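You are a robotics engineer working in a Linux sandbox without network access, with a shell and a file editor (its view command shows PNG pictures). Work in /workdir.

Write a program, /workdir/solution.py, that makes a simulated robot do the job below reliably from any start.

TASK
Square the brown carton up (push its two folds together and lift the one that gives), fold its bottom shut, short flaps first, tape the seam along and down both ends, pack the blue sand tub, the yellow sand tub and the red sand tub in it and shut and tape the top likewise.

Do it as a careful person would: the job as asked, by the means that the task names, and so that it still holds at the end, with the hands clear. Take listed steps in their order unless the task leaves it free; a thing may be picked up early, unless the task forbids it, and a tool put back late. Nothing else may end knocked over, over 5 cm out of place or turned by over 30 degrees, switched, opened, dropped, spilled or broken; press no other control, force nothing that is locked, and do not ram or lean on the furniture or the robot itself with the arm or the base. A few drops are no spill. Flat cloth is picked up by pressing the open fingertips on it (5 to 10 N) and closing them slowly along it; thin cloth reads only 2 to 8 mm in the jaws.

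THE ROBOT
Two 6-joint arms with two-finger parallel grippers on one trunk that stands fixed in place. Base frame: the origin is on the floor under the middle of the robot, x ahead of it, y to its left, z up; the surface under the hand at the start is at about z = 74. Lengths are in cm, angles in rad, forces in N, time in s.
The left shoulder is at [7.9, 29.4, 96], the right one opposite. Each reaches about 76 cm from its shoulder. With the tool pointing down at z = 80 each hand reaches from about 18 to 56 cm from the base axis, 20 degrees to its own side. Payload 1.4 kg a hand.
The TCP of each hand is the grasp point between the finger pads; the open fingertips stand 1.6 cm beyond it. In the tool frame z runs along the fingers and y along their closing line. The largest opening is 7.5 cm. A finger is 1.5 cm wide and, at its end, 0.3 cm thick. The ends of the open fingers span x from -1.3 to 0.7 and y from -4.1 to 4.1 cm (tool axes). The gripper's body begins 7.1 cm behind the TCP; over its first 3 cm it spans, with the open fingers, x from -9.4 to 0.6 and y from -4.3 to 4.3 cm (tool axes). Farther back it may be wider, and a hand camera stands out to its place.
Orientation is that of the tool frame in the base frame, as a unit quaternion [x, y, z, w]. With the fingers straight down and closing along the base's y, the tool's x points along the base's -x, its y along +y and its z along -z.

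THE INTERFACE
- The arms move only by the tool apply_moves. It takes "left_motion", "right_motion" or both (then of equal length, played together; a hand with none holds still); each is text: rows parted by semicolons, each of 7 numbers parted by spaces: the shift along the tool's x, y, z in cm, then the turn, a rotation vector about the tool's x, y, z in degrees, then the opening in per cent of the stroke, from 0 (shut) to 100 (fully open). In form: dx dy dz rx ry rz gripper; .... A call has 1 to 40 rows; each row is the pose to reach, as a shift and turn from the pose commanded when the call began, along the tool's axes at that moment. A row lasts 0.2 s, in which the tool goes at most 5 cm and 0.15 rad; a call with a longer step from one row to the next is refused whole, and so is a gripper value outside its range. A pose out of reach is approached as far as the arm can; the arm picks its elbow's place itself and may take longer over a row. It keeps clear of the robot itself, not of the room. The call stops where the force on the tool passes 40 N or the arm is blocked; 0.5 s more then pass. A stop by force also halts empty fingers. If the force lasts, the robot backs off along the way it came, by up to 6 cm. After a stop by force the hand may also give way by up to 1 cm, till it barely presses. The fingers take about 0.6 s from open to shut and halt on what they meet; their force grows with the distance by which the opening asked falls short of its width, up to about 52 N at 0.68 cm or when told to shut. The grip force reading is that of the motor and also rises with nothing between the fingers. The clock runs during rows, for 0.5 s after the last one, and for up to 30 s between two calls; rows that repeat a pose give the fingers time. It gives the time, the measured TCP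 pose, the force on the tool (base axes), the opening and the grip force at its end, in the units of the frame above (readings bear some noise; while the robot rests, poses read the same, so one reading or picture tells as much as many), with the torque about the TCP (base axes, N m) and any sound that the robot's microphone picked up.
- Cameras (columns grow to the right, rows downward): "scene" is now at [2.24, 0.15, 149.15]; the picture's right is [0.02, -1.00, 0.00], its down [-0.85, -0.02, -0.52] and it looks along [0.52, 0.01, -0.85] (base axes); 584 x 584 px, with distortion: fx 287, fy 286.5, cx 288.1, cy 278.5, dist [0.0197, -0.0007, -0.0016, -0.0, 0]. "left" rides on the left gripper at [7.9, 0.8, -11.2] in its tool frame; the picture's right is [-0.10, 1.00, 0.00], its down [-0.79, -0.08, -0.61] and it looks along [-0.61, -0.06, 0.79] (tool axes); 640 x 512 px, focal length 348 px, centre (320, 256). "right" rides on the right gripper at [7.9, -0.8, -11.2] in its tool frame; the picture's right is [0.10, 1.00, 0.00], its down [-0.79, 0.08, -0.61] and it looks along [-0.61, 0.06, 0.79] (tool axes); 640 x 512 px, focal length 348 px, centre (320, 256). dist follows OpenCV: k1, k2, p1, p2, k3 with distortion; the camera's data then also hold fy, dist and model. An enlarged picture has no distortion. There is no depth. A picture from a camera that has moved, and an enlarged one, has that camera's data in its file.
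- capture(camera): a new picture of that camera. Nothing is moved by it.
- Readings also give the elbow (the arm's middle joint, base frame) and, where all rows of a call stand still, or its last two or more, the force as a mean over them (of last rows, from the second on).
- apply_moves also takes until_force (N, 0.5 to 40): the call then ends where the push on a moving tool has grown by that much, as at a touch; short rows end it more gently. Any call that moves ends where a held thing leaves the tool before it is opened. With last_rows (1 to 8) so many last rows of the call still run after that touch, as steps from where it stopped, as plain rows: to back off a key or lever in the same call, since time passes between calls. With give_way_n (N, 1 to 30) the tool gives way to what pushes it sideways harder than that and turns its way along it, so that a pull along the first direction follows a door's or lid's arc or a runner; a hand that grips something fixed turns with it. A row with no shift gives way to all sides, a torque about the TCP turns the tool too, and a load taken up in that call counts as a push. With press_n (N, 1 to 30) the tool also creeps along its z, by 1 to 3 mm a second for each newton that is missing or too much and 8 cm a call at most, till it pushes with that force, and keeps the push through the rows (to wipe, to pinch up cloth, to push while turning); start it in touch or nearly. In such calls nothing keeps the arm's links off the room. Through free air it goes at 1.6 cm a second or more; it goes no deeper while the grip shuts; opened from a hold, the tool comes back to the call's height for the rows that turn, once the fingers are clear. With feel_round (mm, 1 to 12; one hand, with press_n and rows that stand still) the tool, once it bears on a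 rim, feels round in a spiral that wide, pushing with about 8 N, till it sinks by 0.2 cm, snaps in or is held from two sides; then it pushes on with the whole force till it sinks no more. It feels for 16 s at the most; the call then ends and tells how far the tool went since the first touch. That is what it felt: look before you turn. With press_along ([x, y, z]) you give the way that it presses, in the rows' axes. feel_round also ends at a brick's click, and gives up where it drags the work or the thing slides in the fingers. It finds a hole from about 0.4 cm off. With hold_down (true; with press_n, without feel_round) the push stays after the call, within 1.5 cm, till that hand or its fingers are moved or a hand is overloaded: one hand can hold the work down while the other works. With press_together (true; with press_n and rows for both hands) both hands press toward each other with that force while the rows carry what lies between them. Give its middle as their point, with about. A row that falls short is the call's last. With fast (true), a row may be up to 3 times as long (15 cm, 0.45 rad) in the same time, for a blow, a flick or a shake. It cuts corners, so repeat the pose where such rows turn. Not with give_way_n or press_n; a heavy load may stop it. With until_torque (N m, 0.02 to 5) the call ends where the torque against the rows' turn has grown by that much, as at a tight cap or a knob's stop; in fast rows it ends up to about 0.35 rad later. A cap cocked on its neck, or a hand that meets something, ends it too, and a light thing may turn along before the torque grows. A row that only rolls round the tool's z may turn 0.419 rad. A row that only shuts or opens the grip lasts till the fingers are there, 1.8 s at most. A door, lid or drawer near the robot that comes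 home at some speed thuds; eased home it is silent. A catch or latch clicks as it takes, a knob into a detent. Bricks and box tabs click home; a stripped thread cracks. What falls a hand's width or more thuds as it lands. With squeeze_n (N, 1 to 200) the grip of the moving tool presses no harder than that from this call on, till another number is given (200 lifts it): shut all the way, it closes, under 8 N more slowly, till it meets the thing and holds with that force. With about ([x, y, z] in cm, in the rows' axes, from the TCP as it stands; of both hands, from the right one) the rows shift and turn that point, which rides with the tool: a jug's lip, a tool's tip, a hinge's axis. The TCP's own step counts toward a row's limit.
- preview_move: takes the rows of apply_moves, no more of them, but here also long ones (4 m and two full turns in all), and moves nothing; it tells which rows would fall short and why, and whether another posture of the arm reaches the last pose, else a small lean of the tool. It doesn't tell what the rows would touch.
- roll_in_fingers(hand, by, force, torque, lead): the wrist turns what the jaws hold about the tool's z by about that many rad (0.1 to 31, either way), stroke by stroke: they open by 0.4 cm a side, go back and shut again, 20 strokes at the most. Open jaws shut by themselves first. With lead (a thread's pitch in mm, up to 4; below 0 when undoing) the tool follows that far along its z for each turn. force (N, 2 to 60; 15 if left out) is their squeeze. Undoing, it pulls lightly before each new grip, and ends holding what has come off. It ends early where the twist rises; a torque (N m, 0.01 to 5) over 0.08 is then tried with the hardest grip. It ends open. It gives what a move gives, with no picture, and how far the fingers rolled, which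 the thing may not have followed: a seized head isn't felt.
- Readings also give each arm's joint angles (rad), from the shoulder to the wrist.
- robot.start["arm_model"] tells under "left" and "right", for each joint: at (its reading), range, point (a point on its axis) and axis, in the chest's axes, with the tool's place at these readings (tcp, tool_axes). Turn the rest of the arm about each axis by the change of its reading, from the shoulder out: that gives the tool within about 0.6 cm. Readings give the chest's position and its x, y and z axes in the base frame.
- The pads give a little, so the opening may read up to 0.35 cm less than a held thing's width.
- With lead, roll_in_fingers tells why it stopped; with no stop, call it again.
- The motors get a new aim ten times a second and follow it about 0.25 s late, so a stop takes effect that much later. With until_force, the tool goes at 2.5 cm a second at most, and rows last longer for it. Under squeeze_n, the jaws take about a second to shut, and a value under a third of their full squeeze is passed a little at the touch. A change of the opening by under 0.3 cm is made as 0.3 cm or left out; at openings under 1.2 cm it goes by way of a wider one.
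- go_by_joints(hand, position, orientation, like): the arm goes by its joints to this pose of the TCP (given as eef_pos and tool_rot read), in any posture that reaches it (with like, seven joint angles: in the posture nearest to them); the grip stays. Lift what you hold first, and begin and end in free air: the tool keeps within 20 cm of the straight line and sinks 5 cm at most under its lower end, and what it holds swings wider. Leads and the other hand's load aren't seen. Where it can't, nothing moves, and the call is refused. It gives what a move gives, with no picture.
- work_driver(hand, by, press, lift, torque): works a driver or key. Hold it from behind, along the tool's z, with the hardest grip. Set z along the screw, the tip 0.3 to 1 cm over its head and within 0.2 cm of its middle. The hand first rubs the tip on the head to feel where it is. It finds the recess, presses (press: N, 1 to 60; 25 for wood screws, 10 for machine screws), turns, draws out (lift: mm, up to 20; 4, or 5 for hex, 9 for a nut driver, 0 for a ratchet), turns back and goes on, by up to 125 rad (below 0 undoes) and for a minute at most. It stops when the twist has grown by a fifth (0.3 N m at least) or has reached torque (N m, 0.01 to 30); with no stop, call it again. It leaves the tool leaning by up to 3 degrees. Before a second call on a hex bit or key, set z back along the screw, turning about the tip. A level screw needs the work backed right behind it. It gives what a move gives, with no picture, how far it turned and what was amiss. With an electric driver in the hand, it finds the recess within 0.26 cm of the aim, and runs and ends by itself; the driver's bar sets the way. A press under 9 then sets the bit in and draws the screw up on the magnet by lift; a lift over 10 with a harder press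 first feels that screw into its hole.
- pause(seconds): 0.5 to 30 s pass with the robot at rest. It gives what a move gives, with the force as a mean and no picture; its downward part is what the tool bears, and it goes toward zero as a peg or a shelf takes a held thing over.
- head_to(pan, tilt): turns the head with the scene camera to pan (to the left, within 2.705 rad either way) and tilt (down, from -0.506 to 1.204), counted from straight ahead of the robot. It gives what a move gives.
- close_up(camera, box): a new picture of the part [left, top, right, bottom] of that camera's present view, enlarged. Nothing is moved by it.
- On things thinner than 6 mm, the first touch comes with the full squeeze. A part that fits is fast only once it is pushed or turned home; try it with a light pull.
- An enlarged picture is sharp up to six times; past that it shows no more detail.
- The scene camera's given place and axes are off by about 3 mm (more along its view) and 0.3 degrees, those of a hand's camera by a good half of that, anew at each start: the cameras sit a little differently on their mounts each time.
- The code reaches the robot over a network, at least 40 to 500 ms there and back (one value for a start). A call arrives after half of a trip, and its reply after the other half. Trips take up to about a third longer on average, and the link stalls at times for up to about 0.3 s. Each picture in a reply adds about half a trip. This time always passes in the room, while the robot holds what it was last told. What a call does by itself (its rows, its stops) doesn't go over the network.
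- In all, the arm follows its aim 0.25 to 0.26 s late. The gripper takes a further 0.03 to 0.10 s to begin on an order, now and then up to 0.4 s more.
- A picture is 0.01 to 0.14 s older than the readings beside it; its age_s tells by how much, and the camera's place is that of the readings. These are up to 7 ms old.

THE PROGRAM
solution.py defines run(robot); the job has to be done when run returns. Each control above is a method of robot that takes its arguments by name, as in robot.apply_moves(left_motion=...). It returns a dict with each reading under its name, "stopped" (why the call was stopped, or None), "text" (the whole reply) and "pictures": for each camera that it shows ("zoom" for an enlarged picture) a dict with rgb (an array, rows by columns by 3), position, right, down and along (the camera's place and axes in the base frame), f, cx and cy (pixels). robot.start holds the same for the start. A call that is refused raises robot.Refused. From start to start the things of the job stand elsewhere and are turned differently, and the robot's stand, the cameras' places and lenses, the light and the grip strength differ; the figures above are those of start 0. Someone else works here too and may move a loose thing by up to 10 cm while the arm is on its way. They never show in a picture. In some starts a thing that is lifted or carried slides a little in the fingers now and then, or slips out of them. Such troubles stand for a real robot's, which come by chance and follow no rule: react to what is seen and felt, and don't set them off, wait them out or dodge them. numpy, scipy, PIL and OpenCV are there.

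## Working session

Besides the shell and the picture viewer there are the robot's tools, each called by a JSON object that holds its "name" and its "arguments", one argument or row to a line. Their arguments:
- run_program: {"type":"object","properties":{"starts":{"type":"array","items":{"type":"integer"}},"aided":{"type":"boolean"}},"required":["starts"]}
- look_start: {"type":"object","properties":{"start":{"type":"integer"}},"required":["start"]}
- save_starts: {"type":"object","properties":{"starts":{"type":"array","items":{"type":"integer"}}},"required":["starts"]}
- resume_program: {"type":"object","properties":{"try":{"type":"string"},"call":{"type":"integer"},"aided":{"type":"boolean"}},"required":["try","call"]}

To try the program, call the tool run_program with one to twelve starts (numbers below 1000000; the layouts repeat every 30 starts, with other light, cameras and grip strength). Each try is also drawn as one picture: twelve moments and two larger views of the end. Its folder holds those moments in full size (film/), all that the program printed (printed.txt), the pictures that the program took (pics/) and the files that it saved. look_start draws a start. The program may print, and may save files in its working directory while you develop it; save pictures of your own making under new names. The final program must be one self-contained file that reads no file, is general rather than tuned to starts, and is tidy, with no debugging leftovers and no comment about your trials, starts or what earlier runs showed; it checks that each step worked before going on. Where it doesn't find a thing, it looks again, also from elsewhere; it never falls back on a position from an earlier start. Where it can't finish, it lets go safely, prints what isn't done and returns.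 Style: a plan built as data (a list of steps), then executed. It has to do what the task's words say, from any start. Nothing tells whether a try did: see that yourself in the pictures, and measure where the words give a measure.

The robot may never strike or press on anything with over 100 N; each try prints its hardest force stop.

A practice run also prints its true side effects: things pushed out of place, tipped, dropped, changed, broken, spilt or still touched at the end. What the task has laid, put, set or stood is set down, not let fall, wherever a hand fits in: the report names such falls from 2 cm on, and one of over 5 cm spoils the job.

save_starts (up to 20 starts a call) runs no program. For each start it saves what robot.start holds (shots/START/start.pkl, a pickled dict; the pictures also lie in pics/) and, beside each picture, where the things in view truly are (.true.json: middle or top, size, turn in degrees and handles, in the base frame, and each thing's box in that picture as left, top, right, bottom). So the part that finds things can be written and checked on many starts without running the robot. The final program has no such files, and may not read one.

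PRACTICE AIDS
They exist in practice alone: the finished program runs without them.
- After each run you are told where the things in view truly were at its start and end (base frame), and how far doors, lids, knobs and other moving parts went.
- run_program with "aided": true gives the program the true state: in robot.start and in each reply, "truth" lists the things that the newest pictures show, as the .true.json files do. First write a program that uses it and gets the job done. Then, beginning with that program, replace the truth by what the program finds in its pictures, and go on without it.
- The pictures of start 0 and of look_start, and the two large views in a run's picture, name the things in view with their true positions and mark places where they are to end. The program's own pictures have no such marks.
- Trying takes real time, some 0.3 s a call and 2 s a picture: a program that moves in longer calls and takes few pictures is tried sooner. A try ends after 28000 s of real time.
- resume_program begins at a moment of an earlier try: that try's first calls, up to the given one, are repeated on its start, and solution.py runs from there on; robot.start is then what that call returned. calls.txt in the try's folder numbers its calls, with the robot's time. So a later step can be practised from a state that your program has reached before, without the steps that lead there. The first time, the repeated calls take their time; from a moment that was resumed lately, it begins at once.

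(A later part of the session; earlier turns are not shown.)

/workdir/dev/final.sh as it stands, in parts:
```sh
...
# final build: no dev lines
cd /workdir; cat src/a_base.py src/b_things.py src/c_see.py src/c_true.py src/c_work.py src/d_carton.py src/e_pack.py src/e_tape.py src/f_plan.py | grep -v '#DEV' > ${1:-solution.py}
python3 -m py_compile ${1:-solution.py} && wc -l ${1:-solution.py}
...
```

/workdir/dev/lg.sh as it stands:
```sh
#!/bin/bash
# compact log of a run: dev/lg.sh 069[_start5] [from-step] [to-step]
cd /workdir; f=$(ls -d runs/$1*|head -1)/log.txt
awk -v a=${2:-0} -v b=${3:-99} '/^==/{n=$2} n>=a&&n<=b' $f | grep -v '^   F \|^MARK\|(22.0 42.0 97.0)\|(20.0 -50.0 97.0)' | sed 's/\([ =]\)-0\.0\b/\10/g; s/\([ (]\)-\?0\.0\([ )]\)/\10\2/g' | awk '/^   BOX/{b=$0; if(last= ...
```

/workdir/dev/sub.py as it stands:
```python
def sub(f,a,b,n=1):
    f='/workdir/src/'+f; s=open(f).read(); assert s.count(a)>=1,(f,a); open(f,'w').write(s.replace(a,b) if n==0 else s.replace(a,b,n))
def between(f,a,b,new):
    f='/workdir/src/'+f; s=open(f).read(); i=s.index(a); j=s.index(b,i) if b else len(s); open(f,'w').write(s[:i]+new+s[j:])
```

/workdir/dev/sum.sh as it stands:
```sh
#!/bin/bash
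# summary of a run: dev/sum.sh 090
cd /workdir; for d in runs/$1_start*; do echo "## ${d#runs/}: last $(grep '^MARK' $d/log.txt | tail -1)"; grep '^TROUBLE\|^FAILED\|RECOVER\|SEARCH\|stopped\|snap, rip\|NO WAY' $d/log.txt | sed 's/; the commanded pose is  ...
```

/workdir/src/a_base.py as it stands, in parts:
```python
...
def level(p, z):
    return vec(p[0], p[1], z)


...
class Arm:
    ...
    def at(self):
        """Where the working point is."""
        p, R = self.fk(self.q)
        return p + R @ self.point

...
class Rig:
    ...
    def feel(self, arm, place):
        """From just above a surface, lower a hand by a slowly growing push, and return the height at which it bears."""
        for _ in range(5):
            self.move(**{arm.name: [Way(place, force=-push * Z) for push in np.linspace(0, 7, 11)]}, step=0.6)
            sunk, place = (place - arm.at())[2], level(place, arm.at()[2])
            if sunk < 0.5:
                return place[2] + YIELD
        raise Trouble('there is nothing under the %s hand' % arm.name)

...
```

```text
truly, parts that move: brown carton left bottom flap turns from 90 (shut) to 0 (open) degrees: 0 at the start, 0 to 145.7 on the way, 89.7 at the end; brown carton front bottom flap turns from 90 (shut) to 0 (open) degrees: 0 at the start, -34.6 to 90.3 on the way, 89.9 at the end; brown carton left wall turns from 90 (shut) to 0 (open) degrees: 2 at the start, 2 to 135 on the way, 88.9 at the end; brown carton back bottom flap turns from 90 (shut) to 0 (open) degrees: 0 at the start, -19 to 90.3 on the way, 90 at the end; brown carton back wall turns from 90 (shut) to 0 (open) degrees: 178 at the start, 45 to 178 on the way, 91.1 at the end; brown carton left top flap turns from 90 (shut) to 0 (open) degrees: 0 at the start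, 0 to 123.2 on the way, 89.9 at the end; brown carton back top flap turns from 90 (shut) to 0 (open) degrees: 0 at the start, -33.8 to 90.2 on the way, 90.1 at the end; brown carton front top flap turns from 90 (shut) to 0 (open) degrees: 0 at the start, -22.9 to 90.3 on the way, 90.2 at the end
The carton is packed and taped.

start 43: the program ran to its end; ended at 1368 s after 611 calls; force stops 0; side effects: none; picture: runs/097_start43/film.png
truly, at the start (base frame, cm): brown carton middle [46.2, -16.7, 74.2], turned -86.0 degrees; blue sand tub middle [48.0, 13.7, 76.5], turned -95.0 degrees; brown carton inside top [41.8, -17.0, 81.8], turned -86.0 degrees; yellow sand tub middle [53.0, 5.2, 76.5], turned -58.0 degrees; red sand tub middle [57.2, 14.1, 76.5], turned -88.0 degrees; brown carton left bottom flap middle [37.5, -13.7, 74.8], turned to 0.0 degrees (shut 90.0, open 0.0); brown carton front bottom flap middle [37.3, -17.3, 74.2], turned to 0.0 degrees (shut 90.0, open 0.0); brown carton left wall middle [46.0, -13.2, 74.8], turned to 2.0 degrees (shut 90.0, open 0.0); folded yellow t-shirt middle [51.8, 35.8, 77.1], turned -89.0 degrees; folded yellow t-shirt middle [52.9, 35.1, 75.0], turned -91.0 degrees; brown carton back bottom flap middle [38.3, -32.2, 75.1], turned to 0.0 degrees (shut 90.0, open 0.0); brown carton left top flap middle [54.5, -12.6, 74.8], turned to 0.0 degrees (shut 90.0, open 0.0); brown carton front top flap middle [55.1, -16.1, 74.2], turned to 0.0 degrees (shut 90.0, open 0.0); brown carton back wall middle [47.2, -31.6, 75.1], turned to 178.0 degrees (shut 90.0, open 0.0); brown carton back top flap middle [56.0, -31.1, 75.1], turned to 0.0 degrees (shut 90.0, open 0.0); order tray middle [53.0,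 10.0, 74.6], turned -76.0 degrees
truly, at the end (base frame, cm): red sand tub middle [51.6, -26.6, 76.8], turned -116.0 degrees; folded yellow t-shirt middle [51.8, 35.8, 77.1], turned -89.0 degrees; brown carton back wall middle [41.9, -26.4, 79.2], turned to 91.1 degrees (shut 90.0, open 0.0); brown carton back top flap middle [44.8, -23.8, 84.3], turned to 90.2 degrees (shut 90.0, open 0.0); folded yellow t-shirt middle [52.9, 35.1, 75.0], turned -91.0 degrees; brown carton right top flap middle [52.4, -26.8, 83.9], turned to 89.9 degrees (shut 90.0, open 0.0); brown carton back bottom flap middle [44.8, -23.8, 74.2], turned to 90.0 degrees (shut 90.0, open 0.0); brown carton left top flap middle [42.8, -15.6, 83.9], turned to 89.9 degrees (shut 90.0, open 0.0); red tape gun middle [55.7, -56.3, 76.9], turned 10.0 degrees; brown carton right wall middle [55.0, -29.6, 79.2], turned to 88.9 degrees (shut 90.0, open 0.0)
truly, parts that move: brown carton left bottom flap turns from 90 (shut) to 0 (open) degrees: 0 at the start, 0 to 145.5 on the way, 89.7 at the end; brown carton front bottom flap turns from 90 (shut) to 0 (open) degrees: 0 at the start, -35.1 to 90.3 on the way, 89.9 at the end; brown carton left wall turns from 90 (shut) to 0 (open) degrees: 2 at the start, 2 to 135 on the way, 88.9 at the end; brown carton back bottom flap turns from 90 (shut) to 0 (open) degrees: 0 at the start, -19.1 to 90.3 on the way, 90 at the end; brown carton left top flap turns from 90 (shut) to 0 (open) degrees: 0 at the start, 0 to 123.6 on the way, 89.9 at the end; brown carton front top flap turns from 90 (shut) to 0 (open) degrees: 0 at the start, -20.3 to 90.3 on the way, 90.2 at the end; brown carton back wall turns from 90 (shut) to 0 (open) degrees: 178 at the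 start, 45 to 178 on the way, 91.1 at the end; brown carton back top flap turns from 90 (shut) to 0 (open) degrees: 0 at the start, -33.8 to 90.3 on the way, 90.2 at the end
The carton is packed and taped.

start 45: the program ran to its end; ended at 1489 s after 599 calls; force stops 0; side effects: none; picture: runs/097_start45/film.png
truly, at the start (base frame, cm): brown carton middle [47.5, -21.6, 74.2], turned -70.0 degrees; blue sand tub middle [48.9, 9.4, 76.5], turned -111.0 degrees; brown carton inside top [43.3, -23.1, 81.8], turned -70.0 degrees; yellow sand tub middle [51.4, -0.1, 76.5], turned -73.0 degrees; red sand tub middle [57.9, 7.4, 76.5], turned -104.0 degrees; brown carton left bottom flap middle [38.3, -21.2, 74.8], turned to 0.0 degrees (shut 90.0, open 0.0); brown carton front bottom flap middle [39.1, -24.6, 74.2], turned to 0.0 degrees (shut 90.0, open 0.0); brown carton left wall middle [46.3, -18.3, 74.8], turned to 2.0 degrees (shut 90.0, open 0.0); brown carton back bottom flap middle [44.3, -38.7, 75.1], turned to 0.0 degrees (shut 90.0, open 0.0); brown carton back wall middle [52.7, -35.6, 75.1], turned to 178.0 degrees (shut 90.0, open 0.0); brown carton left top flap middle [54.2, -15.3, 74.8], turned to 0.0 degrees (shut 90.0, open 0.0); brown carton front top flap middle [55.8, -18.5, 74.2], turned to 0.0 degrees (shut 90.0, open 0.0); order tray middle [52.8, 4.6, 74.6], turned -92.0 degrees; brown carton back top flap middle [61.0, -32.6, 75.1], turned to 0.0 degrees (shut 90.0, open 0.0); folded yellow t-shirt middle [51.8, 30.8, 77.1], turned -89.0 degrees; folded yellow t-shirt middle [52.9, 30.1, 75.0], turned -91.0 degrees
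truly, at the end (base frame, cm): blue sand tub middle [48.7, -21.2, 76.4], turned 47.0 degrees; yellow sand tub middle [43.4, -17.4, 76.8], turned 51.0 degrees; red sand tub middle [52.4, -27.8, 76.8], turned -177.0 degrees; brown carton back wall middle [42.5, -27.1, 79.2], turned to 91.2 degrees (shut 90.0, open 0.0); folded yellow t-shirt middle [51.8, 30.8, 77.1], turned -89.0 degrees; brown carton back top flap middle [45.5, -24.7, 84.3], turned to 90.2 degrees (shut 90.0, open 0.0); folded yellow t-shirt middle [52.9, 30.1, 75.0], turned -91.0 degrees; brown carton right top flap middle [53.0, -27.8, 83.9], turned to 89.9 degrees (shut 90.0, open 0.0); brown carton back bottom flap middle [45.5, -24.7, 74.2], turned to 90.0 degrees (shut 90.0, open 0.0); brown carton left top flap middle [43.7, -16.4, 83.9], turned to 89.9 degrees (shut 90.0, open 0.0); brown carton right wall middle [55.5, -30.7, 79.2], turned to 88.8 degrees (shut 90.0, open 0.0)
truly, parts that move: brown carton left bottom flap turns from 90 (shut) to 0 (open) degrees: 0 at the start, 0 to 145.9 on the way, 89.7 at the end; brown carton front bottom flap turns from 90 (shut) to 0 (open) degrees: 0 at the start, -34.9 to 90.3 on the way, 90 at the end; brown carton left wall turns from 90 (shut) to 0 (open) degrees: 2 at the start, 2 to 135 on the way, 88.8 at the end; brown carton back bottom flap turns from 90 (shut) to 0 (open) degrees: 0 at the start, -19.8 to 90.4 on the way, 90 at the end; brown carton back wall turns from 90 (shut) to 0 (open) degrees: 178 at the start, 45 to 178 on the way, 91.2 at the end; brown carton left top flap turns from 90 (shut) to 0 (open) degrees: 0 at the start, 0 to 127.6 on the way, 89.9 at the end; brown carton front top flap turns from 90 (shut) to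 0 (open) degrees: 0 at the start, -21.8 to 90.3 on the way, 90.2 at the end; brown carton back top flap turns from 90 (shut) to 0 (open) degrees: 0 at the start, -34.4 to 90.3 on the way, 90.2 at the end
The carton is packed and taped.

start 46: the program ran to its end; ended at 1381 s after 610 calls; force stops 0; side effects: none; picture: runs/097_start46/film.png
truly, at the start (base frame, cm): brown carton middle [48.5, -19.6, 74.2], turned -105.0 degrees; blue sand tub middle [50.5, 14.3, 76.5], turned -126.0 degrees; brown carton inside top [44.2, -18.5, 81.8], turned -105.0 degrees; yellow sand tub middle [50.4, 4.5, 76.5], turned -89.0 degrees; red sand tub middle [58.6, 10.0, 76.5], turned -119.0 degrees; brown carton front bottom flap middle [39.9, -17.4, 74.2], turned to 0.0 degrees (shut 90.0, open 0.0); brown carton back bottom flap middle [36.2, -31.9, 75.1], turned to 0.0 degrees (shut 90.0, open 0.0); brown carton left bottom flap middle [41.2, -14.1, 74.8], turned to 0.0 degrees (shut 90.0, open 0.0); brown carton back wall middle [44.8, -34.1, 75.1], turned to 178.0 degrees (shut 90.0, open 0.0); brown carton left wall middle [49.4, -16.2, 74.8], turned to 2.0 degrees (shut 90.0, open 0.0); order tray middle [52.9, 8.6, 74.6], turned -107.0 degrees; brown carton front top flap middle [57.1, -21.8, 74.2], turned to 0.0 degrees (shut 90.0, open 0.0); brown carton back top flap middle [53.4, -36.3, 75.1], turned to 0.0 degrees (shut 90.0, open 0.0); brown carton left top flap middle [57.6, -18.3, 74.8], turned to 0.0 degrees (shut 90.0, open 0.0); folded yellow t-shirt middle [51.8, 35.8, 77.1], turned -89.0 degrees; folded yellow t-shirt middle [52.9, 35.1, 75.0], turned -91.0 degrees
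truly, at the end (base frame, cm): brown carton middle [53.4, -15.5, 79.2], turned -48.0 degrees; red sand tub middle [51.8, -26.2, 76.8], turned -156.0 degrees; brown carton back wall middle [42.1, -25.9, 79.2], turned to 91.2 degrees (shut 90.0, open 0.0); folded yellow t-shirt middle [51.8, 35.8, 77.1], turned -89.0 degrees; brown carton back top flap middle [44.9, -23.4, 84.3], turned to 90.2 degrees (shut 90.0, open 0.0); folded yellow t-shirt middle [52.9, 35.1, 75.0], turned -91.0 degrees; brown carton right top flap middle [52.6, -26.2, 83.9], turned to 89.9 degrees (shut 90.0, open 0.0); brown carton left top flap middle [42.9, -15.1, 83.9], turned to 89.9 degrees (shut 90.0, open 0.0); brown carton right wall middle [55.1, -29.1, 79.2], turned to 88.8 degrees (shut 90.0, open 0.0)
truly, parts that move: brown carton front bottom flap turns from 90 (shut) to 0 (open) degrees: 0 at the start, -34.6 to 90.3 on the way, 89.9 at the end; brown carton back bottom flap turns from 90 (shut) to 0 (open) degrees: 0 at the start, -18.6 to 90.3 on the way, 90 at the end; brown carton left bottom flap turns from 90 (shut) to 0 (open) degrees: 0 at the start, 0 to 145.7 on the way, 89.7 at the end; brown carton back wall turns from 90 (shut) to 0 (open) degrees: 178 at the start, 45 to 178 on the way, 91.2 at the end; brown carton left wall turns from 90 (shut) to 0 (open) degrees: 2 at the start, 2 to 135 on the way, 88.8 at the end; brown carton front top flap turns from 90 (shut) to 0 (open) degrees: 0 at the start, -22.1 to 90.3 on the way, 90.2 at the end; brown carton back top flap turns from 90 (shut) to 0 (open) degrees: 0 at the start, -33.9 to 90.3 on the way, 90.2 at the end; brown carton left top flap turns from 90 (shut) to 0 (open) degrees: 0 at the start, 0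 to 123.4 on the way, 89.9 at the end
The carton is packed and taped.

start 48: the program ran to its end; ended at 1376 s after 613 calls; force stops 0; side effects: none; picture: runs/097_start48/film.png
truly, at the start (base frame, cm): blue sand tub middle [46.9, 14.5, 76.5], turned -98.0 degrees; brown carton inside top [42.9, -18.3, 81.8], turned -89.0 degrees; yellow sand tub middle [51.4, 5.8, 76.5], turned -61.0 degrees; red sand tub middle [56.1, 14.5, 76.5], turned -92.0 degrees; brown carton left bottom flap middle [38.9, -14.8, 74.8], turned to 0.0 degrees (shut 90.0, open 0.0); brown carton front bottom flap middle [38.5, -18.3, 74.2], turned to 0.0 degrees (shut 90.0, open 0.0); folded yellow t-shirt middle [51.8, 35.8, 77.1], turned -89.0 degrees; brown carton left wall middle [47.3, -14.7, 74.8], turned to 2.0 degrees (shut 90.0, open 0.0); folded yellow t-shirt middle [52.9, 35.1, 75.0], turned -91.0 degrees; brown carton back bottom flap middle [38.7, -33.3, 75.1], turned to 0.0 degrees (shut 90.0, open 0.0); brown carton left top flap middle [55.8, -14.6, 74.8], turned to 0.0 degrees (shut 90.0, open 0.0); brown carton back wall middle [47.6, -33.2, 75.1], turned to 178.0 degrees (shut 90.0, open 0.0); brown carton front top flap middle [56.3, -18.1, 74.2], turned to 0.0 degrees (shut 90.0, open 0.0); brown carton back top flap middle [56.4, -33.1, 75.1], turned to 0.0 degrees (shut 90.0, open 0.0); order tray middle [51.7, 10.6, 74.6], turned -80.0 degrees
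truly, at the end (base frame, cm): brown carton middle [52.9, -16.5, 79.2], turned -51.0 degrees; red sand tub middle [50.7, -26.8, 76.8], turned -178.0 degrees; brown carton back wall middle [41.2, -26.4, 79.2], turned to 91.1 degrees (shut 90.0, open 0.0); folded yellow t-shirt middle [51.8, 35.8, 77.1], turned -89.0 degrees; brown carton back top flap middle [44.1, -24.0, 84.3], turned to 90.2 degrees (shut 90.0, open 0.0); folded yellow t-shirt middle [52.9, 35.1, 75.0], turned -91.0 degrees; brown carton right top flap middle [51.7, -27.2, 83.9], turned to 89.9 degrees (shut 90.0, open 0.0); brown carton left top flap middle [42.4, -15.7, 83.9], turned to 89.9 degrees (shut 90.0, open 0.0); brown carton right wall middle [54.2, -30.1, 79.2], turned to 88.9 degrees (shut 90.0, open 0.0); brown carton front top flap middle [49.9, -18.9, 84.3], turned to 90.3 degrees (shut 90.0, open 0.0)
truly, parts that move: brown carton left bottom flap turns from 90 (shut) to 0 (open) degrees: 0 at the start, 0 to 146 on the way, 89.7 at the end; brown carton front bottom flap turns from 90 (shut) to 0 (open) degrees: 0 at the start, -35 to 90.3 on the way, 89.9 at the end; brown carton left wall turns from 90 (shut) to 0 (open) degrees: 2 at the start, 2 to 135 on the way, 88.9 at the end; brown carton back bottom flap turns from 90 (shut) to 0 (open) degrees: 0 at the start, -19.4 to 90.3 on the way, 90 at the end; brown carton left top flap turns from 90 (shut) to 0 (open) degrees: 0 at the start, 0 to 124.6 on the way, 89.9 at the end; brown carton back wall turns from 90 (shut) to 0 (open) degrees: 178 at the start, 45 to 178 on the way, 91.1 at the end; brown carton front top flap turns from 90 (shut) to 0 (open) degrees: 0 at the start, -22.3 to 90.3 on the way, 90.3 at the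 end; brown carton back top flap turns from 90 (shut) to 0 (open) degrees: 0 at the start, -34.5 to 90.3 on the way, 90.2 at the end
The carton is packed and taped.

start 50: the program ran to its end; ended at 1472 s after 613 calls; force stops 0; side effects: none; picture: runs/097_start50/film.png
truly, at the start (base frame, cm): blue sand tub middle [49.9, 13.5, 76.5], turned -109.0 degrees; brown carton inside top [47.9, -21.5, 81.8], turned -73.0 degrees; yellow sand tub middle [52.6, 4.1, 76.5], turned -72.0 degrees; red sand tub middle [58.8, 11.7, 76.5], turned -103.0 degrees; brown carton left bottom flap middle [43.0, -19.4, 74.8], turned to 0.0 degrees (shut 90.0, open 0.0); brown carton front bottom flap middle [43.7, -22.8, 74.2], turned to 0.0 degrees (shut 90.0, open 0.0); brown carton left wall middle [51.1, -16.8, 74.8], turned to 2.0 degrees (shut 90.0, open 0.0); brown carton back bottom flap middle [48.1, -37.2, 75.1], turned to 0.0 degrees (shut 90.0, open 0.0); folded yellow t-shirt middle [56.8, 35.8, 77.1], turned -89.0 degrees; folded yellow t-shirt middle [57.9, 35.1, 75.0], turned -91.0 degrees; brown carton left top flap middle [59.2, -14.3, 74.8], turned to 0.0 degrees (shut 90.0, open 0.0); brown carton front top flap middle [60.6, -17.6, 74.2], turned to 0.0 degrees (shut 90.0, open 0.0); brown carton back wall middle [56.6, -34.5, 75.1], turned to 178.0 degrees (shut 90.0, open 0.0); order tray middle [53.8, 8.7, 74.6], turned -91.0 degrees
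truly, at the end (base frame, cm): brown carton middle [56.3, -16.2, 79.2], turned -50.0 degrees; red sand tub middle [54.2, -26.8, 76.8], turned 173.0 degrees; brown carton back wall middle [44.6, -26.2, 79.2], turned to 91.2 degrees (shut 90.0, open 0.0); brown carton back top flap middle [47.6, -23.8, 84.3], turned to 90.2 degrees (shut 90.0, open 0.0); folded yellow t-shirt middle [56.8, 35.8, 77.1], turned -89.0 degrees; folded yellow t-shirt middle [57.9, 35.1, 75.0], turned -91.0 degrees; brown carton right top flap middle [55.1, -26.9, 83.9], turned to 89.9 degrees (shut 90.0, open 0.0); brown carton left top flap middle [45.8, -15.5, 83.9], turned to 89.9 degrees (shut 90.0, open 0.0)
truly, parts that move: brown carton left bottom flap turns from 90 (shut) to 0 (open) degrees: 0 at the start, 0 to 143.8 on the way, 89.7 at the end; brown carton front bottom flap turns from 90 (shut) to 0 (open) degrees: 0 at the start, -35.1 to 90.3 on the way, 89.9 at the end; brown carton left wall turns from 90 (shut) to 0 (open) degrees: 2 at the start, 2 to 135 on the way, 88.8 at the end; brown carton back bottom flap turns from 90 (shut) to 0 (open) degrees: 0 at the start, -19 to 90.3 on the way, 90 at the end; brown carton left top flap turns from 90 (shut) to 0 (open) degrees: 0 at the start, 0 to 127.7 on the way, 89.9 at the end; brown carton front top flap turns from 90 (shut) to 0 (open) degrees: 0 at the start, -23.1 to 90.3 on the way, 90.2 at the end; brown carton back wall turns from 90 (shut) to 0 (open) degrees: 178 at the start, 45 to 178 on the way, 91.2 at the end; brown carton back top flap turns from 90 (shut) to 0 (open) degrees: 0 at the start, -34.4 to 90.3 on the way, 90.2 at the end
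The carton is packed and taped.
```

```bash
cd /workdir && dev/sum.sh 097 | grep -v '^##.*' | head -20; W=200 dev/lg.sh 097_start33 18 18 | grep -v ANG; W=200 dev/lg.sh 097_start36 2 2 | grep -v "ANG\|^t"
```

```text
t917 r (44.0 -16.4 97.9) e(12.7 28.2 -8.4) w0.0 stopped in row 5 (right hand): the held thing left the tool
TROUBLE a move was stopped: stopped in row 5 (right hand): the held thing left the tool [('pack', 1835), ('travel', 498), ('move', 358), ('play', 443)]
FAILED 18 pack the yellow tub
TROUBLE the tub has been moved [('pack', 1826), ('fetch_tub', 1811), ('take_tub', 1745), ('find_tub', 1734)]
FAILED 19 pack the red tub
TROUBLE the carton has been moved [('calibrate', 1273), ('confirm_box', 1204)]
FAILED 2 calibrate the right arm
TROUBLE the carton has been moved [('calibrate', 1273), ('confirm_box', 1204)]
FAILED 2 calibrate the right arm
== 18 pack the yellow tub
   SEEN red sand tub (56.8 14.1) err (0.2 -0.3)
   SEEN yellow sand tub (52.5 5.4) err (0.3 -0.2)
   direct yellow 3
t908 r (45.5 7.4 87.8) e(0.1 -0.1 0.4) w7.5 
t909 r (52.5 5.4 83.6) e(0.2 -0.2 0.3) w7.5 
   HAND tub (0.2 -0.3 0.5) cover 0.97
t911 r (52.7 5.0 78.1) e(0 0 0.3) w7.5 
t913 r (52.7 5.0 78.1) e(0 0 0.3) w5.0 
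t914 r (52.7 5.0 84.1) e(-0.1 -0.2 -0.4) w5.0 
t917 r (44.0 -16.4 97.9) e(12.7 28.2 -8.4) w0.0 stopped in row 5 (right hand): the held thing left the tool; the commanded pose is now the measured one
TROUBLE a move was stopped: stopped in row 5 (right hand): the held thing left the tool; the commanded pose is now the measured one [('pack', 1835), ('travel', 498), ('move', 358), ('play', 443)]
   BENT 0
   RENEW right (0 0.0 0.1) 
   BOX upright (45.3 -20.3 93.9 92.5 -12.0 -8.0 0 0.0) misfit 0.03 err (0.2 -0.6 0.1) yaw 0 skew 87
   PACKED yellow 0.0
   SEEN yellow sand tub (53.2 10.3) err (0.2 -0.4)
FAILED 18 pack the yellow tub
== 18 pack the yellow tub
   SEEN red sand tub (56.9 14.3) err (0.3 -0.2)
   SEEN yellow sand tub (53.2 10.3) err (0.2 -0.4)
   direct yellow 2.4507782044172304
t939 r (53.2 10.3 83.6) e(-0.1 -0.1 0.1) w7.5 
   HAND tub (0.3 -0.1 0.5) cover 0.97
t941 r (53.4 10.2 78.1) e(0.1 0.1 0.5) w7.5 
t943 r (53.4 10.2 78.1) e(0.1 0.1 0.4) w5.1 
t944 r (53.4 10.2 84.1) e(0 -0.1 -0.6) w5.1 
t949 r (44.0 -16.4 97.9) e(0 0.0 -0.1) w5.1 
   CONFIRM (0 0 0 -0.3) misfit 0.05 gain 0.00
t953 r (43.8 -13.7 80.4) e(0 0 0.1) w5.1 
t954 r (43.8 -13.7 77.6) e(0.2 0.1 0.9) w5.1 
   CARTON (45.0 -19.8 79.3) yaw 94 roll -0 pitch 0 a 87
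t956 r (43.8 -13.7 77.6) e(-0.1 -0.1 0.1) w6.6 
t959 r (44.0 -16.4 97.9) e(0 -0.1 -0.2) w6.6 
   TUB [43.7, -13.0, 76.8] 0
   BOX upright (45.3 -20.4 94.0 92.5 -12.0 -8.0 0 0.0) misfit 0.03 err (0.2 -0.6 0.1) yaw 0.2 skew 87
   PACKED yellow 10.1
== 2 calibrate the right arm
   CAL right [-0.4 -0.6  0.9  2.2  1.  -0.5] [ 1.68 -0.41 -1.47  0.01  0.08 -0.09] 0.0:0.06 0.1:0.21 0.2:0.02 1.0:0.12 1.1:0.43 1.2:0.14 2.0:0.05 3.0:0.07 3.1:0.12 3.2:0.04 4.0:0.11 4.1:0.10 4.2:0.08 
   BOX flat (46.3 -20.5 118.8 1.5 0 0.0 0 0.0) misfit 0.02 err (-0.3 -0.5 -0.1) yaw 0.1 skew 2
   CONFIRM (0 0 0.1 -0.1) misfit 0.02 gain 0.00
   CONFIRM (-0.6 -0.3 8.6 -0.2) misfit 0.02 gain 0.10
TROUBLE the carton has been moved [('calibrate', 1273), ('confirm_box', 1204)]
   BENT 0
FAILED 2 calibrate the right arm
== 2 calibrate the right arm
   CAL right [-0.4 -0.8  1.   2.   1.  -0.5] [ 1.72 -0.44 -1.61 -0.01  0.07 -0.08] 0.0:0.06 0.1:0.20 0.2:0.02 1.0:0.10 1.1:0.23 1.2:0.12 2.0:0.01 3.0:0.08 3.1:0.07 3.2:0.02 4.0:0.08 4.1:0.09 4.2:0.06 
   BOX flat (45.6 -20.9 127.4 1.1 0 0.0 0 0.0) misfit 0.02 err (-0.2 -0.5 -0.1) yaw 0.1 skew 2
   CONFIRM (0 0.0 0 0) misfit 0.02 gain 0.00
   CONFIRM (-0.4 -0.5 7.9 0) misfit 0.02 gain 0.09
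TROUBLE the carton has been moved [('calibrate', 1273), ('confirm_box', 1204)]
   BENT
FAILED 2 calibrate the right arm
== 2 calibrate the right arm
   CAL right [-0.8 -0.7  1.1  1.9  0.9 -0.4] [ 1.55 -0.17 -1.36  0.    0.01 -0.04] 0.1:0.10 0.2:0.02 1.0:0.19 1.1:0.22 1.2:0.13 2.0:0.05 3.0:0.10 3.1:0.12 3.2:0.03 4.0:0.10 4.1:0.25 4.2:0.17 5.0:0.07 
   BOX flat (45.2 -21.4 135.2 1.1 0 0.0 0 0.0) misfit 0.02 err (-0.2 -0.5 -0.1) yaw 0.1 skew 2
   CONFIRM (0 0.0 0.1 -0.1) misfit 0.02 gain 0.00
   CONFIRM (0.1 -0.5 5.0 0.2) misfit 0.02 gain 0.06
   CAL right [-0.8 -0.   1.2  1.2  0.6 -0.3] [ 0.48  0.05  0.32 -0.1   0.07  0.16] 0.1:0.21 0.2:0.14 1.0:0.16 1.1:0.29 1.2:0.24 2.0:0.14 3.0:0.18 3.1:0.15 3.2:0.23 4.1:0.17 4.2:0.15 5.0:0.19 5.1:0.07 
```

```bash
cd /workdir && W=200 dev/lg.sh 097_start36 2 2 | grep -v "CAL" | awk '/BOX flat/{p=1} /FAILED/{exit} p' ; grep -h CONFIRM runs/09[567]*/log.txt | awk '{gsub(/[()]/,""); if ($4>2||$4<-2||$2>0.8||$2<-0.8||$3>0.8||$3<-0.8) print}' | head -20; for d in runs/09[567]*; do echo -n "${d#runs/} "; awk '/^== 1 /{p=1} /^== 3 /{exit} p' $d/log.txt | grep "CONFIRM" | awk '{gsub(/[()]/,""); printf "%s ", $4}'; echo; done | paste - - - | column -t -s$'\t'
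```

```text
   BOX flat (46.3 -20.5 118.8 1.5 0 0.0 0 0.0) misfit 0.02 err (-0.3 -0.5 -0.1) yaw 0.1 skew 2
   ANG Bbf=0 Btf=0 Bw=178 fbf=0 ftf=0 lbf=0 ltf=0 lw=2 [46.6, -20.0, 74.2] -61.0 0
t178 r (49.5 -34.7 79.3) e(0.1 0 0.1) w0.0 
   CONFIRM (0 0 0.1 -0.1) misfit 0.02 gain 0.00
t183 r (49.5 -34.7 76.2) e(-2.0 0.1 -1.8) F(0 0.0 -7.0)lag 2.7*1.00 w0.0 
t187 r (49.5 -34.7 74.4) e(-0.1 -0.1 -0.1) F(0 0.0 -7.0)lag 4.7*1.00 w0.0 
t189 r (49.4 -34.8 79.2) e(-0.1 0 -0.2) w0.0 
t192 r (49.5 -34.7 79.3) e(0 0.0 0.2) w0.0 
   CONFIRM (-0.6 -0.3 8.6 -0.2) misfit 0.02 gain 0.10
TROUBLE the carton has been moved [('calibrate', 1273), ('confirm_box', 1204)]
   BENT 0
   ANG Bbf=0 Btf=0 Bw=178 fbf=0 ftf=0 lbf=0 ltf=0 lw=2 [45.9, -20.3, 74.2] -53.0 0
   CONFIRM 0.7 0.3 2.6 0.4 misfit 0.03 gain 0.07
   CONFIRM 1.0 -0.0 0.6 0.6 misfit 0.03 gain 0.09
   CONFIRM 1.0 0.2 1.8 -0.4 misfit 0.02 gain 0.10
   CONFIRM 1.0 0.2 1.1 -1.7 misfit 0.03 gain 0.08
   CONFIRM 0.2 0.3 3.0 0.3 misfit 0.02 gain 0.05
   CONFIRM 0.1 0.2 4.1 0.4 misfit 0.03 gain 0.07
   CONFIRM 0.7 0.1 3.5 0.1 misfit 0.02 gain 0.08
   CONFIRM 1.2 -0.0 1.4 0.1 misfit 0.03 gain 0.11
   CONFIRM 0.3 0.0 2.1 0.5 misfit 0.03 gain 0.06
   CONFIRM 0.6 0.2 2.1 0.2 misfit 0.03 gain 0.06
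   CONFIRM 0.2 0.1 3.3 0.1 misfit 0.02 gain 0.05
   CONFIRM -0.6 -0.3 8.6 -0.2 misfit 0.02 gain 0.10
   CONFIRM -0.4 -0.5 7.9 -0.0 misfit 0.02 gain 0.09
   CONFIRM 0.1 -0.5 5.0 0.2 misfit 0.02 gain 0.06
   CONFIRM 0.6 0.2 2.4 -0.1 misfit 0.02 gain 0.06
   CONFIRM -0.2 0.2 3.2 0.1 misfit 0.03 gain 0.04
   CONFIRM 0.0 0.2 2.7 -1.5 misfit 0.03 gain 0.03
   CONFIRM -0.3 0.1 2.1 0.7 misfit 0.03 gain 0.03bash: column: command not found
```

```bash
cd /workdir && cat > tmp/e.py <<'E'
from sub import *
sub('a_base.py', "sunk, place = (place - arm.at())[2], level(place, arm.at()[2])", "sunk, place = (place - arm.at())[2], arm.at()")
E
PYTHONPATH=dev ./py tmp/e.py; ls runs/097_start33/ | grep -v "jpg\|pkl"; ls runs/097_start33/film; grep -h -B3 "left the tool" runs/09*/log.txt | grep -v "^TROUBLE\|^--" | cut -c1-110
```

```text
calls.txt
film
film.png
log.txt
pics
printed.txt
solution.py
00_0s.png
01_326s.png
02_530s.png
03_757s.png
04_829s.png
05_929s.png
06_997s.png
07_1143s.png
08_1181s.png
09_1242s.png
10_1328s.png
11_1354s.png
   ANG Bbf=90 Btf=90 Bw=91 fbf=90 ftf=90 lbf=90 ltf=90 lw=89 rbf=90 rtf=90 rw=89 [53.5, -17.6, 79.2] -48.0 90
   BOX upright (47.5 -22.5 131.5 89.4 90.0 90.0 90.0 90.0) misfit 0.08 err (-0.4 0.2 0.2) yaw 0.0 skew 89
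   ANG Bbf=90 Btf=90 Bw=91 fbf=90 ftf=90 lbf=90 ltf=90 lw=89 rbf=90 rtf=90 rw=89 [53.5, -17.6, 79.2] -48.0 90
t1194 r (58.7 -35.1 82.8) e(1.4 -0.7 11.2) w0.0 stopped in row 8 (right hand): the held thing left the tool; t
   HAND red (-0.9 0.6 0.0)
t986 l (59.6 12.3 77.6) e(0.2 -0.2 0.3) w7.5 
t988 l (59.6 12.3 77.6) e(0.2 -0.1 0.2) w5.0 
t990 l (59.6 12.3 83.6) e(0.4 -0.1 0.4) w0.0 stopped in row 4 (left hand): the held thing left the tool; the c
t692 l (22.0 42.0 97.0) e(-0.1 -0.2 0.2) w0.0 
t694 (25.9 2.4 -46.0) -> s 25.78 z 2.45 n 0.19  
t703 r (54.2 -49.7 102.3) e(0.1 0.3 0.3) w2.2 
t706 r (48.4 -54.8 81.8) e(1.3 0.7 2.6) w0.0 stopped in row 9 (right hand): the held thing left the tool; the 
t573 r (49.0 -54.4 76.6) e(0.1 -0.1 0.0) w6.0 
t575 r (49.0 -54.4 76.6) e(0.1 -0.1 0.1) w2.2 
t576 r (49.0 -54.4 80.6) e(0.4 0.4 0.2) w2.8 
t578 l (41.7 -13.9 98.7) e(-20.3 55.3 -1.9) w7.5 stopped in row 1 (right hand): the held thing left the tool; 
   HAND gun [12 12 12 12 12 12 12 12 12] (-0.7 -0.7 -0.7 -0.7 -0.7 -0.7 -0.7 -0.7 -0.7)
t491 r (56.8 -58.4 76.6) e(0.1 -0.3 0.1) w6.0 
t493 r (56.8 -58.4 76.6) e(0.1 -0.3 0.1) w2.2 
t495 r (56.8 -58.4 80.6) e(1.7 -0.8 1.9) w0.0 stopped in row 5 (right hand): the held thing left the tool; the
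t566 r (47.7 -58.2 76.6) e(0.0 -0.3 0.2) w6.0 
t568 r (47.7 -58.2 76.6) e(0.1 -0.2 0.2) w2.2 
t569 r (47.7 -58.2 80.6) e(0.6 0.3 0.7) w2.0 
t570 l (41.4 -18.0 98.7) e(-20.1 59.4 -2.0) w7.5 stopped in row 1 (right hand): the held thing left the tool; 
t911 r (52.7 5.0 78.1) e(0.0 -0.0 0.3) w7.5 
t913 r (52.7 5.0 78.1) e(-0.0 -0.0 0.3) w5.0 
t914 r (52.7 5.0 84.1) e(-0.1 -0.2 -0.4) w5.0 
t917 r (44.0 -16.4 97.9) e(12.7 28.2 -8.4) w0.0 stopped in row 5 (right hand): the held thing left the tool; t
```

View /workdir/runs/097_start33/film.png

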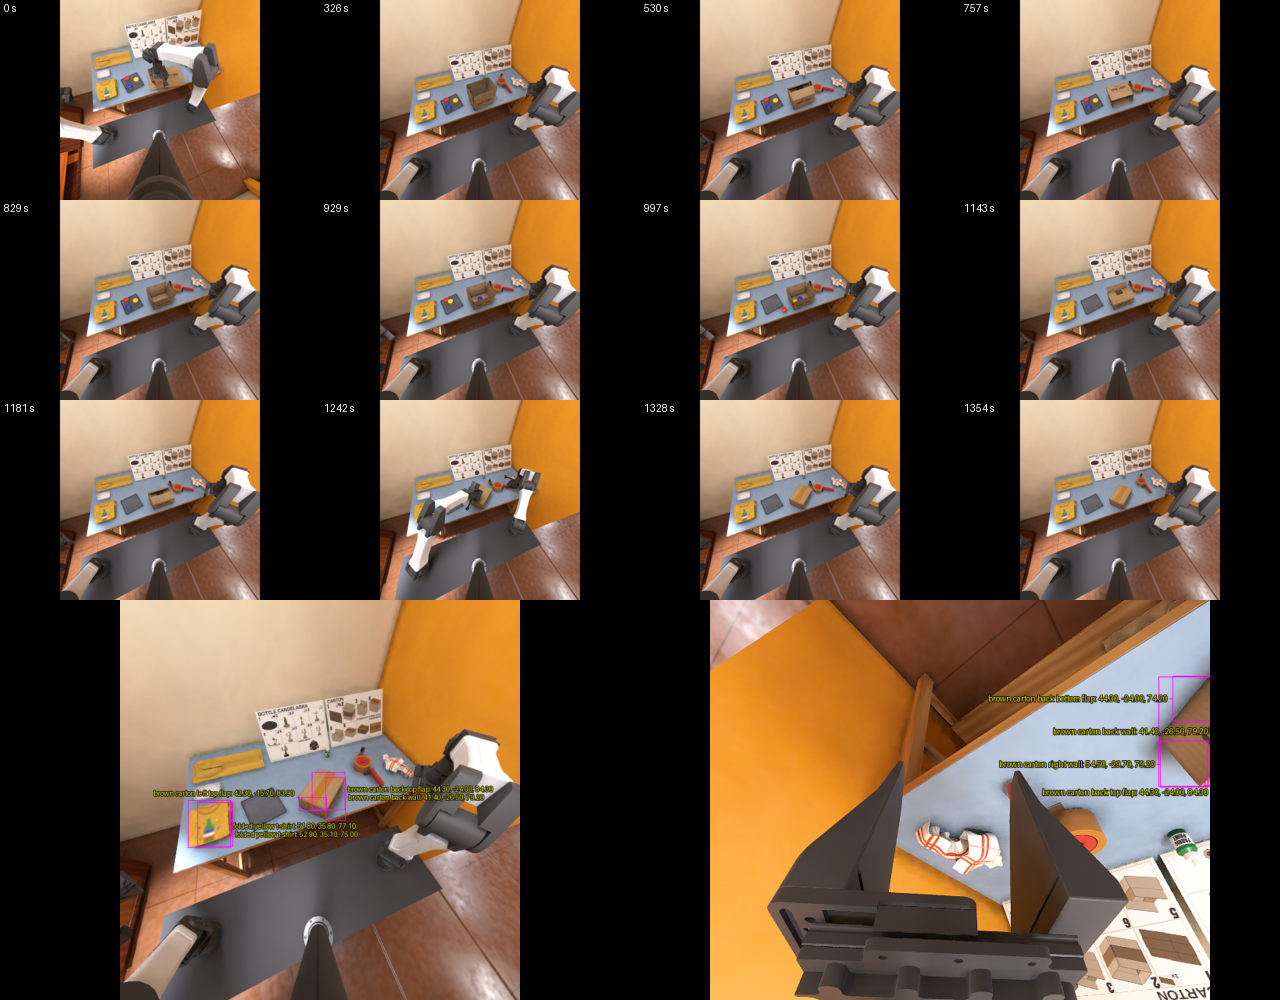

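```bash
cd /workdir && ls runs/097_start33/pics | grep -v json | grep "right\|left" | head -20; grep -h PACKED runs/09[567]*/log.txt | awk '{a[$2]=a[$2]" "$3} END{for(k in a) print k, a[k]}'; cat dev/mont.py | head -20
```

```text
000_left.png
000_right.png
256_right.png
292_right.png
422_left.png
434_right.png
454_right.png
471_right.png
490_left.png
502_right.png
596_right.png
658_right.png
red  11.6 11.0 12.3 8.9 10.3 10.9 10.7 11.5 11.4 11.0 10.9 8.7 8.6 11.3 8.9 10.3 11.6 9.4 8.1 11.3 11.2 11.1 0.0 11.6 11.5 10.6 11.4 10.1 11.1 11.6 11.1 11.8 9.5
yellow  9.2 11.2 11.5 9.1 9.1 9.3 9.2 10.1 10.7 10.4 10.4 8.1 9.4 10.5 7.8 9.4 9.6 10.6 6.8 9.7 10.0 0.0 10.1 9.3 10.0 11.3 10.0 10.3 9.9 10.5 9.8 11.5 7.5
blue  14.8 15.1 15.9 12.8 14.6 14.6 14.7 14.9 14.9 15.3 15.1 12.7 12.7 15.8 13.3 14.7 15.0 13.3 12.0 15.2 14.7 14.9 14.5 15.4 14.1 14.9 14.1 14.3 15.0 14.7 15.5 13.0
import sys
from PIL import Image, ImageDraw
def mont(files,out,cols=3,w=None,labels=None):
    ims=[Image.open(f).convert('RGB') if isinstance(f,str) else f for f in files]
    if w: ims=[i.resize((w,int(i.height*w/i.width)),Image.LANCZOS) for i in ims]
    W=max(i.width for i in ims);H=max(i.height for i in ims)
    rows=(len(ims)+cols-1)//cols
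    o=Image.new('RGB',(W*cols,H*rows))
    for k,i in enumerate(ims):
        o.paste(i,((k%cols)*W,(k//cols)*H))
        t=labels[k] if labels else (files[k][-40:] if isinstance(files[k],str) else str(k))
        d=ImageDraw.Draw(o); d.rectangle([(k%cols)*W,(k//cols)*H,(k%cols)*W+6*len(t)+4,(k//cols)*H+12],fill=(0,0,0)); d.text(((k%cols)*W+2,(k//cols)*H),t,fill=(255,255,0))
    o.save(out)
if __name__=='__main__':
    mont(sys.argv[4:],sys.argv[1],int(sys.argv[2]),int(sys.argv[3]) or None)
```

```bash
cd /workdir && ./py dev/mont.py tmp/m.png 2 640 runs/097_start33/pics/{422_left,454_right,471_right,490_left}.png
```

```text
(no output)
```

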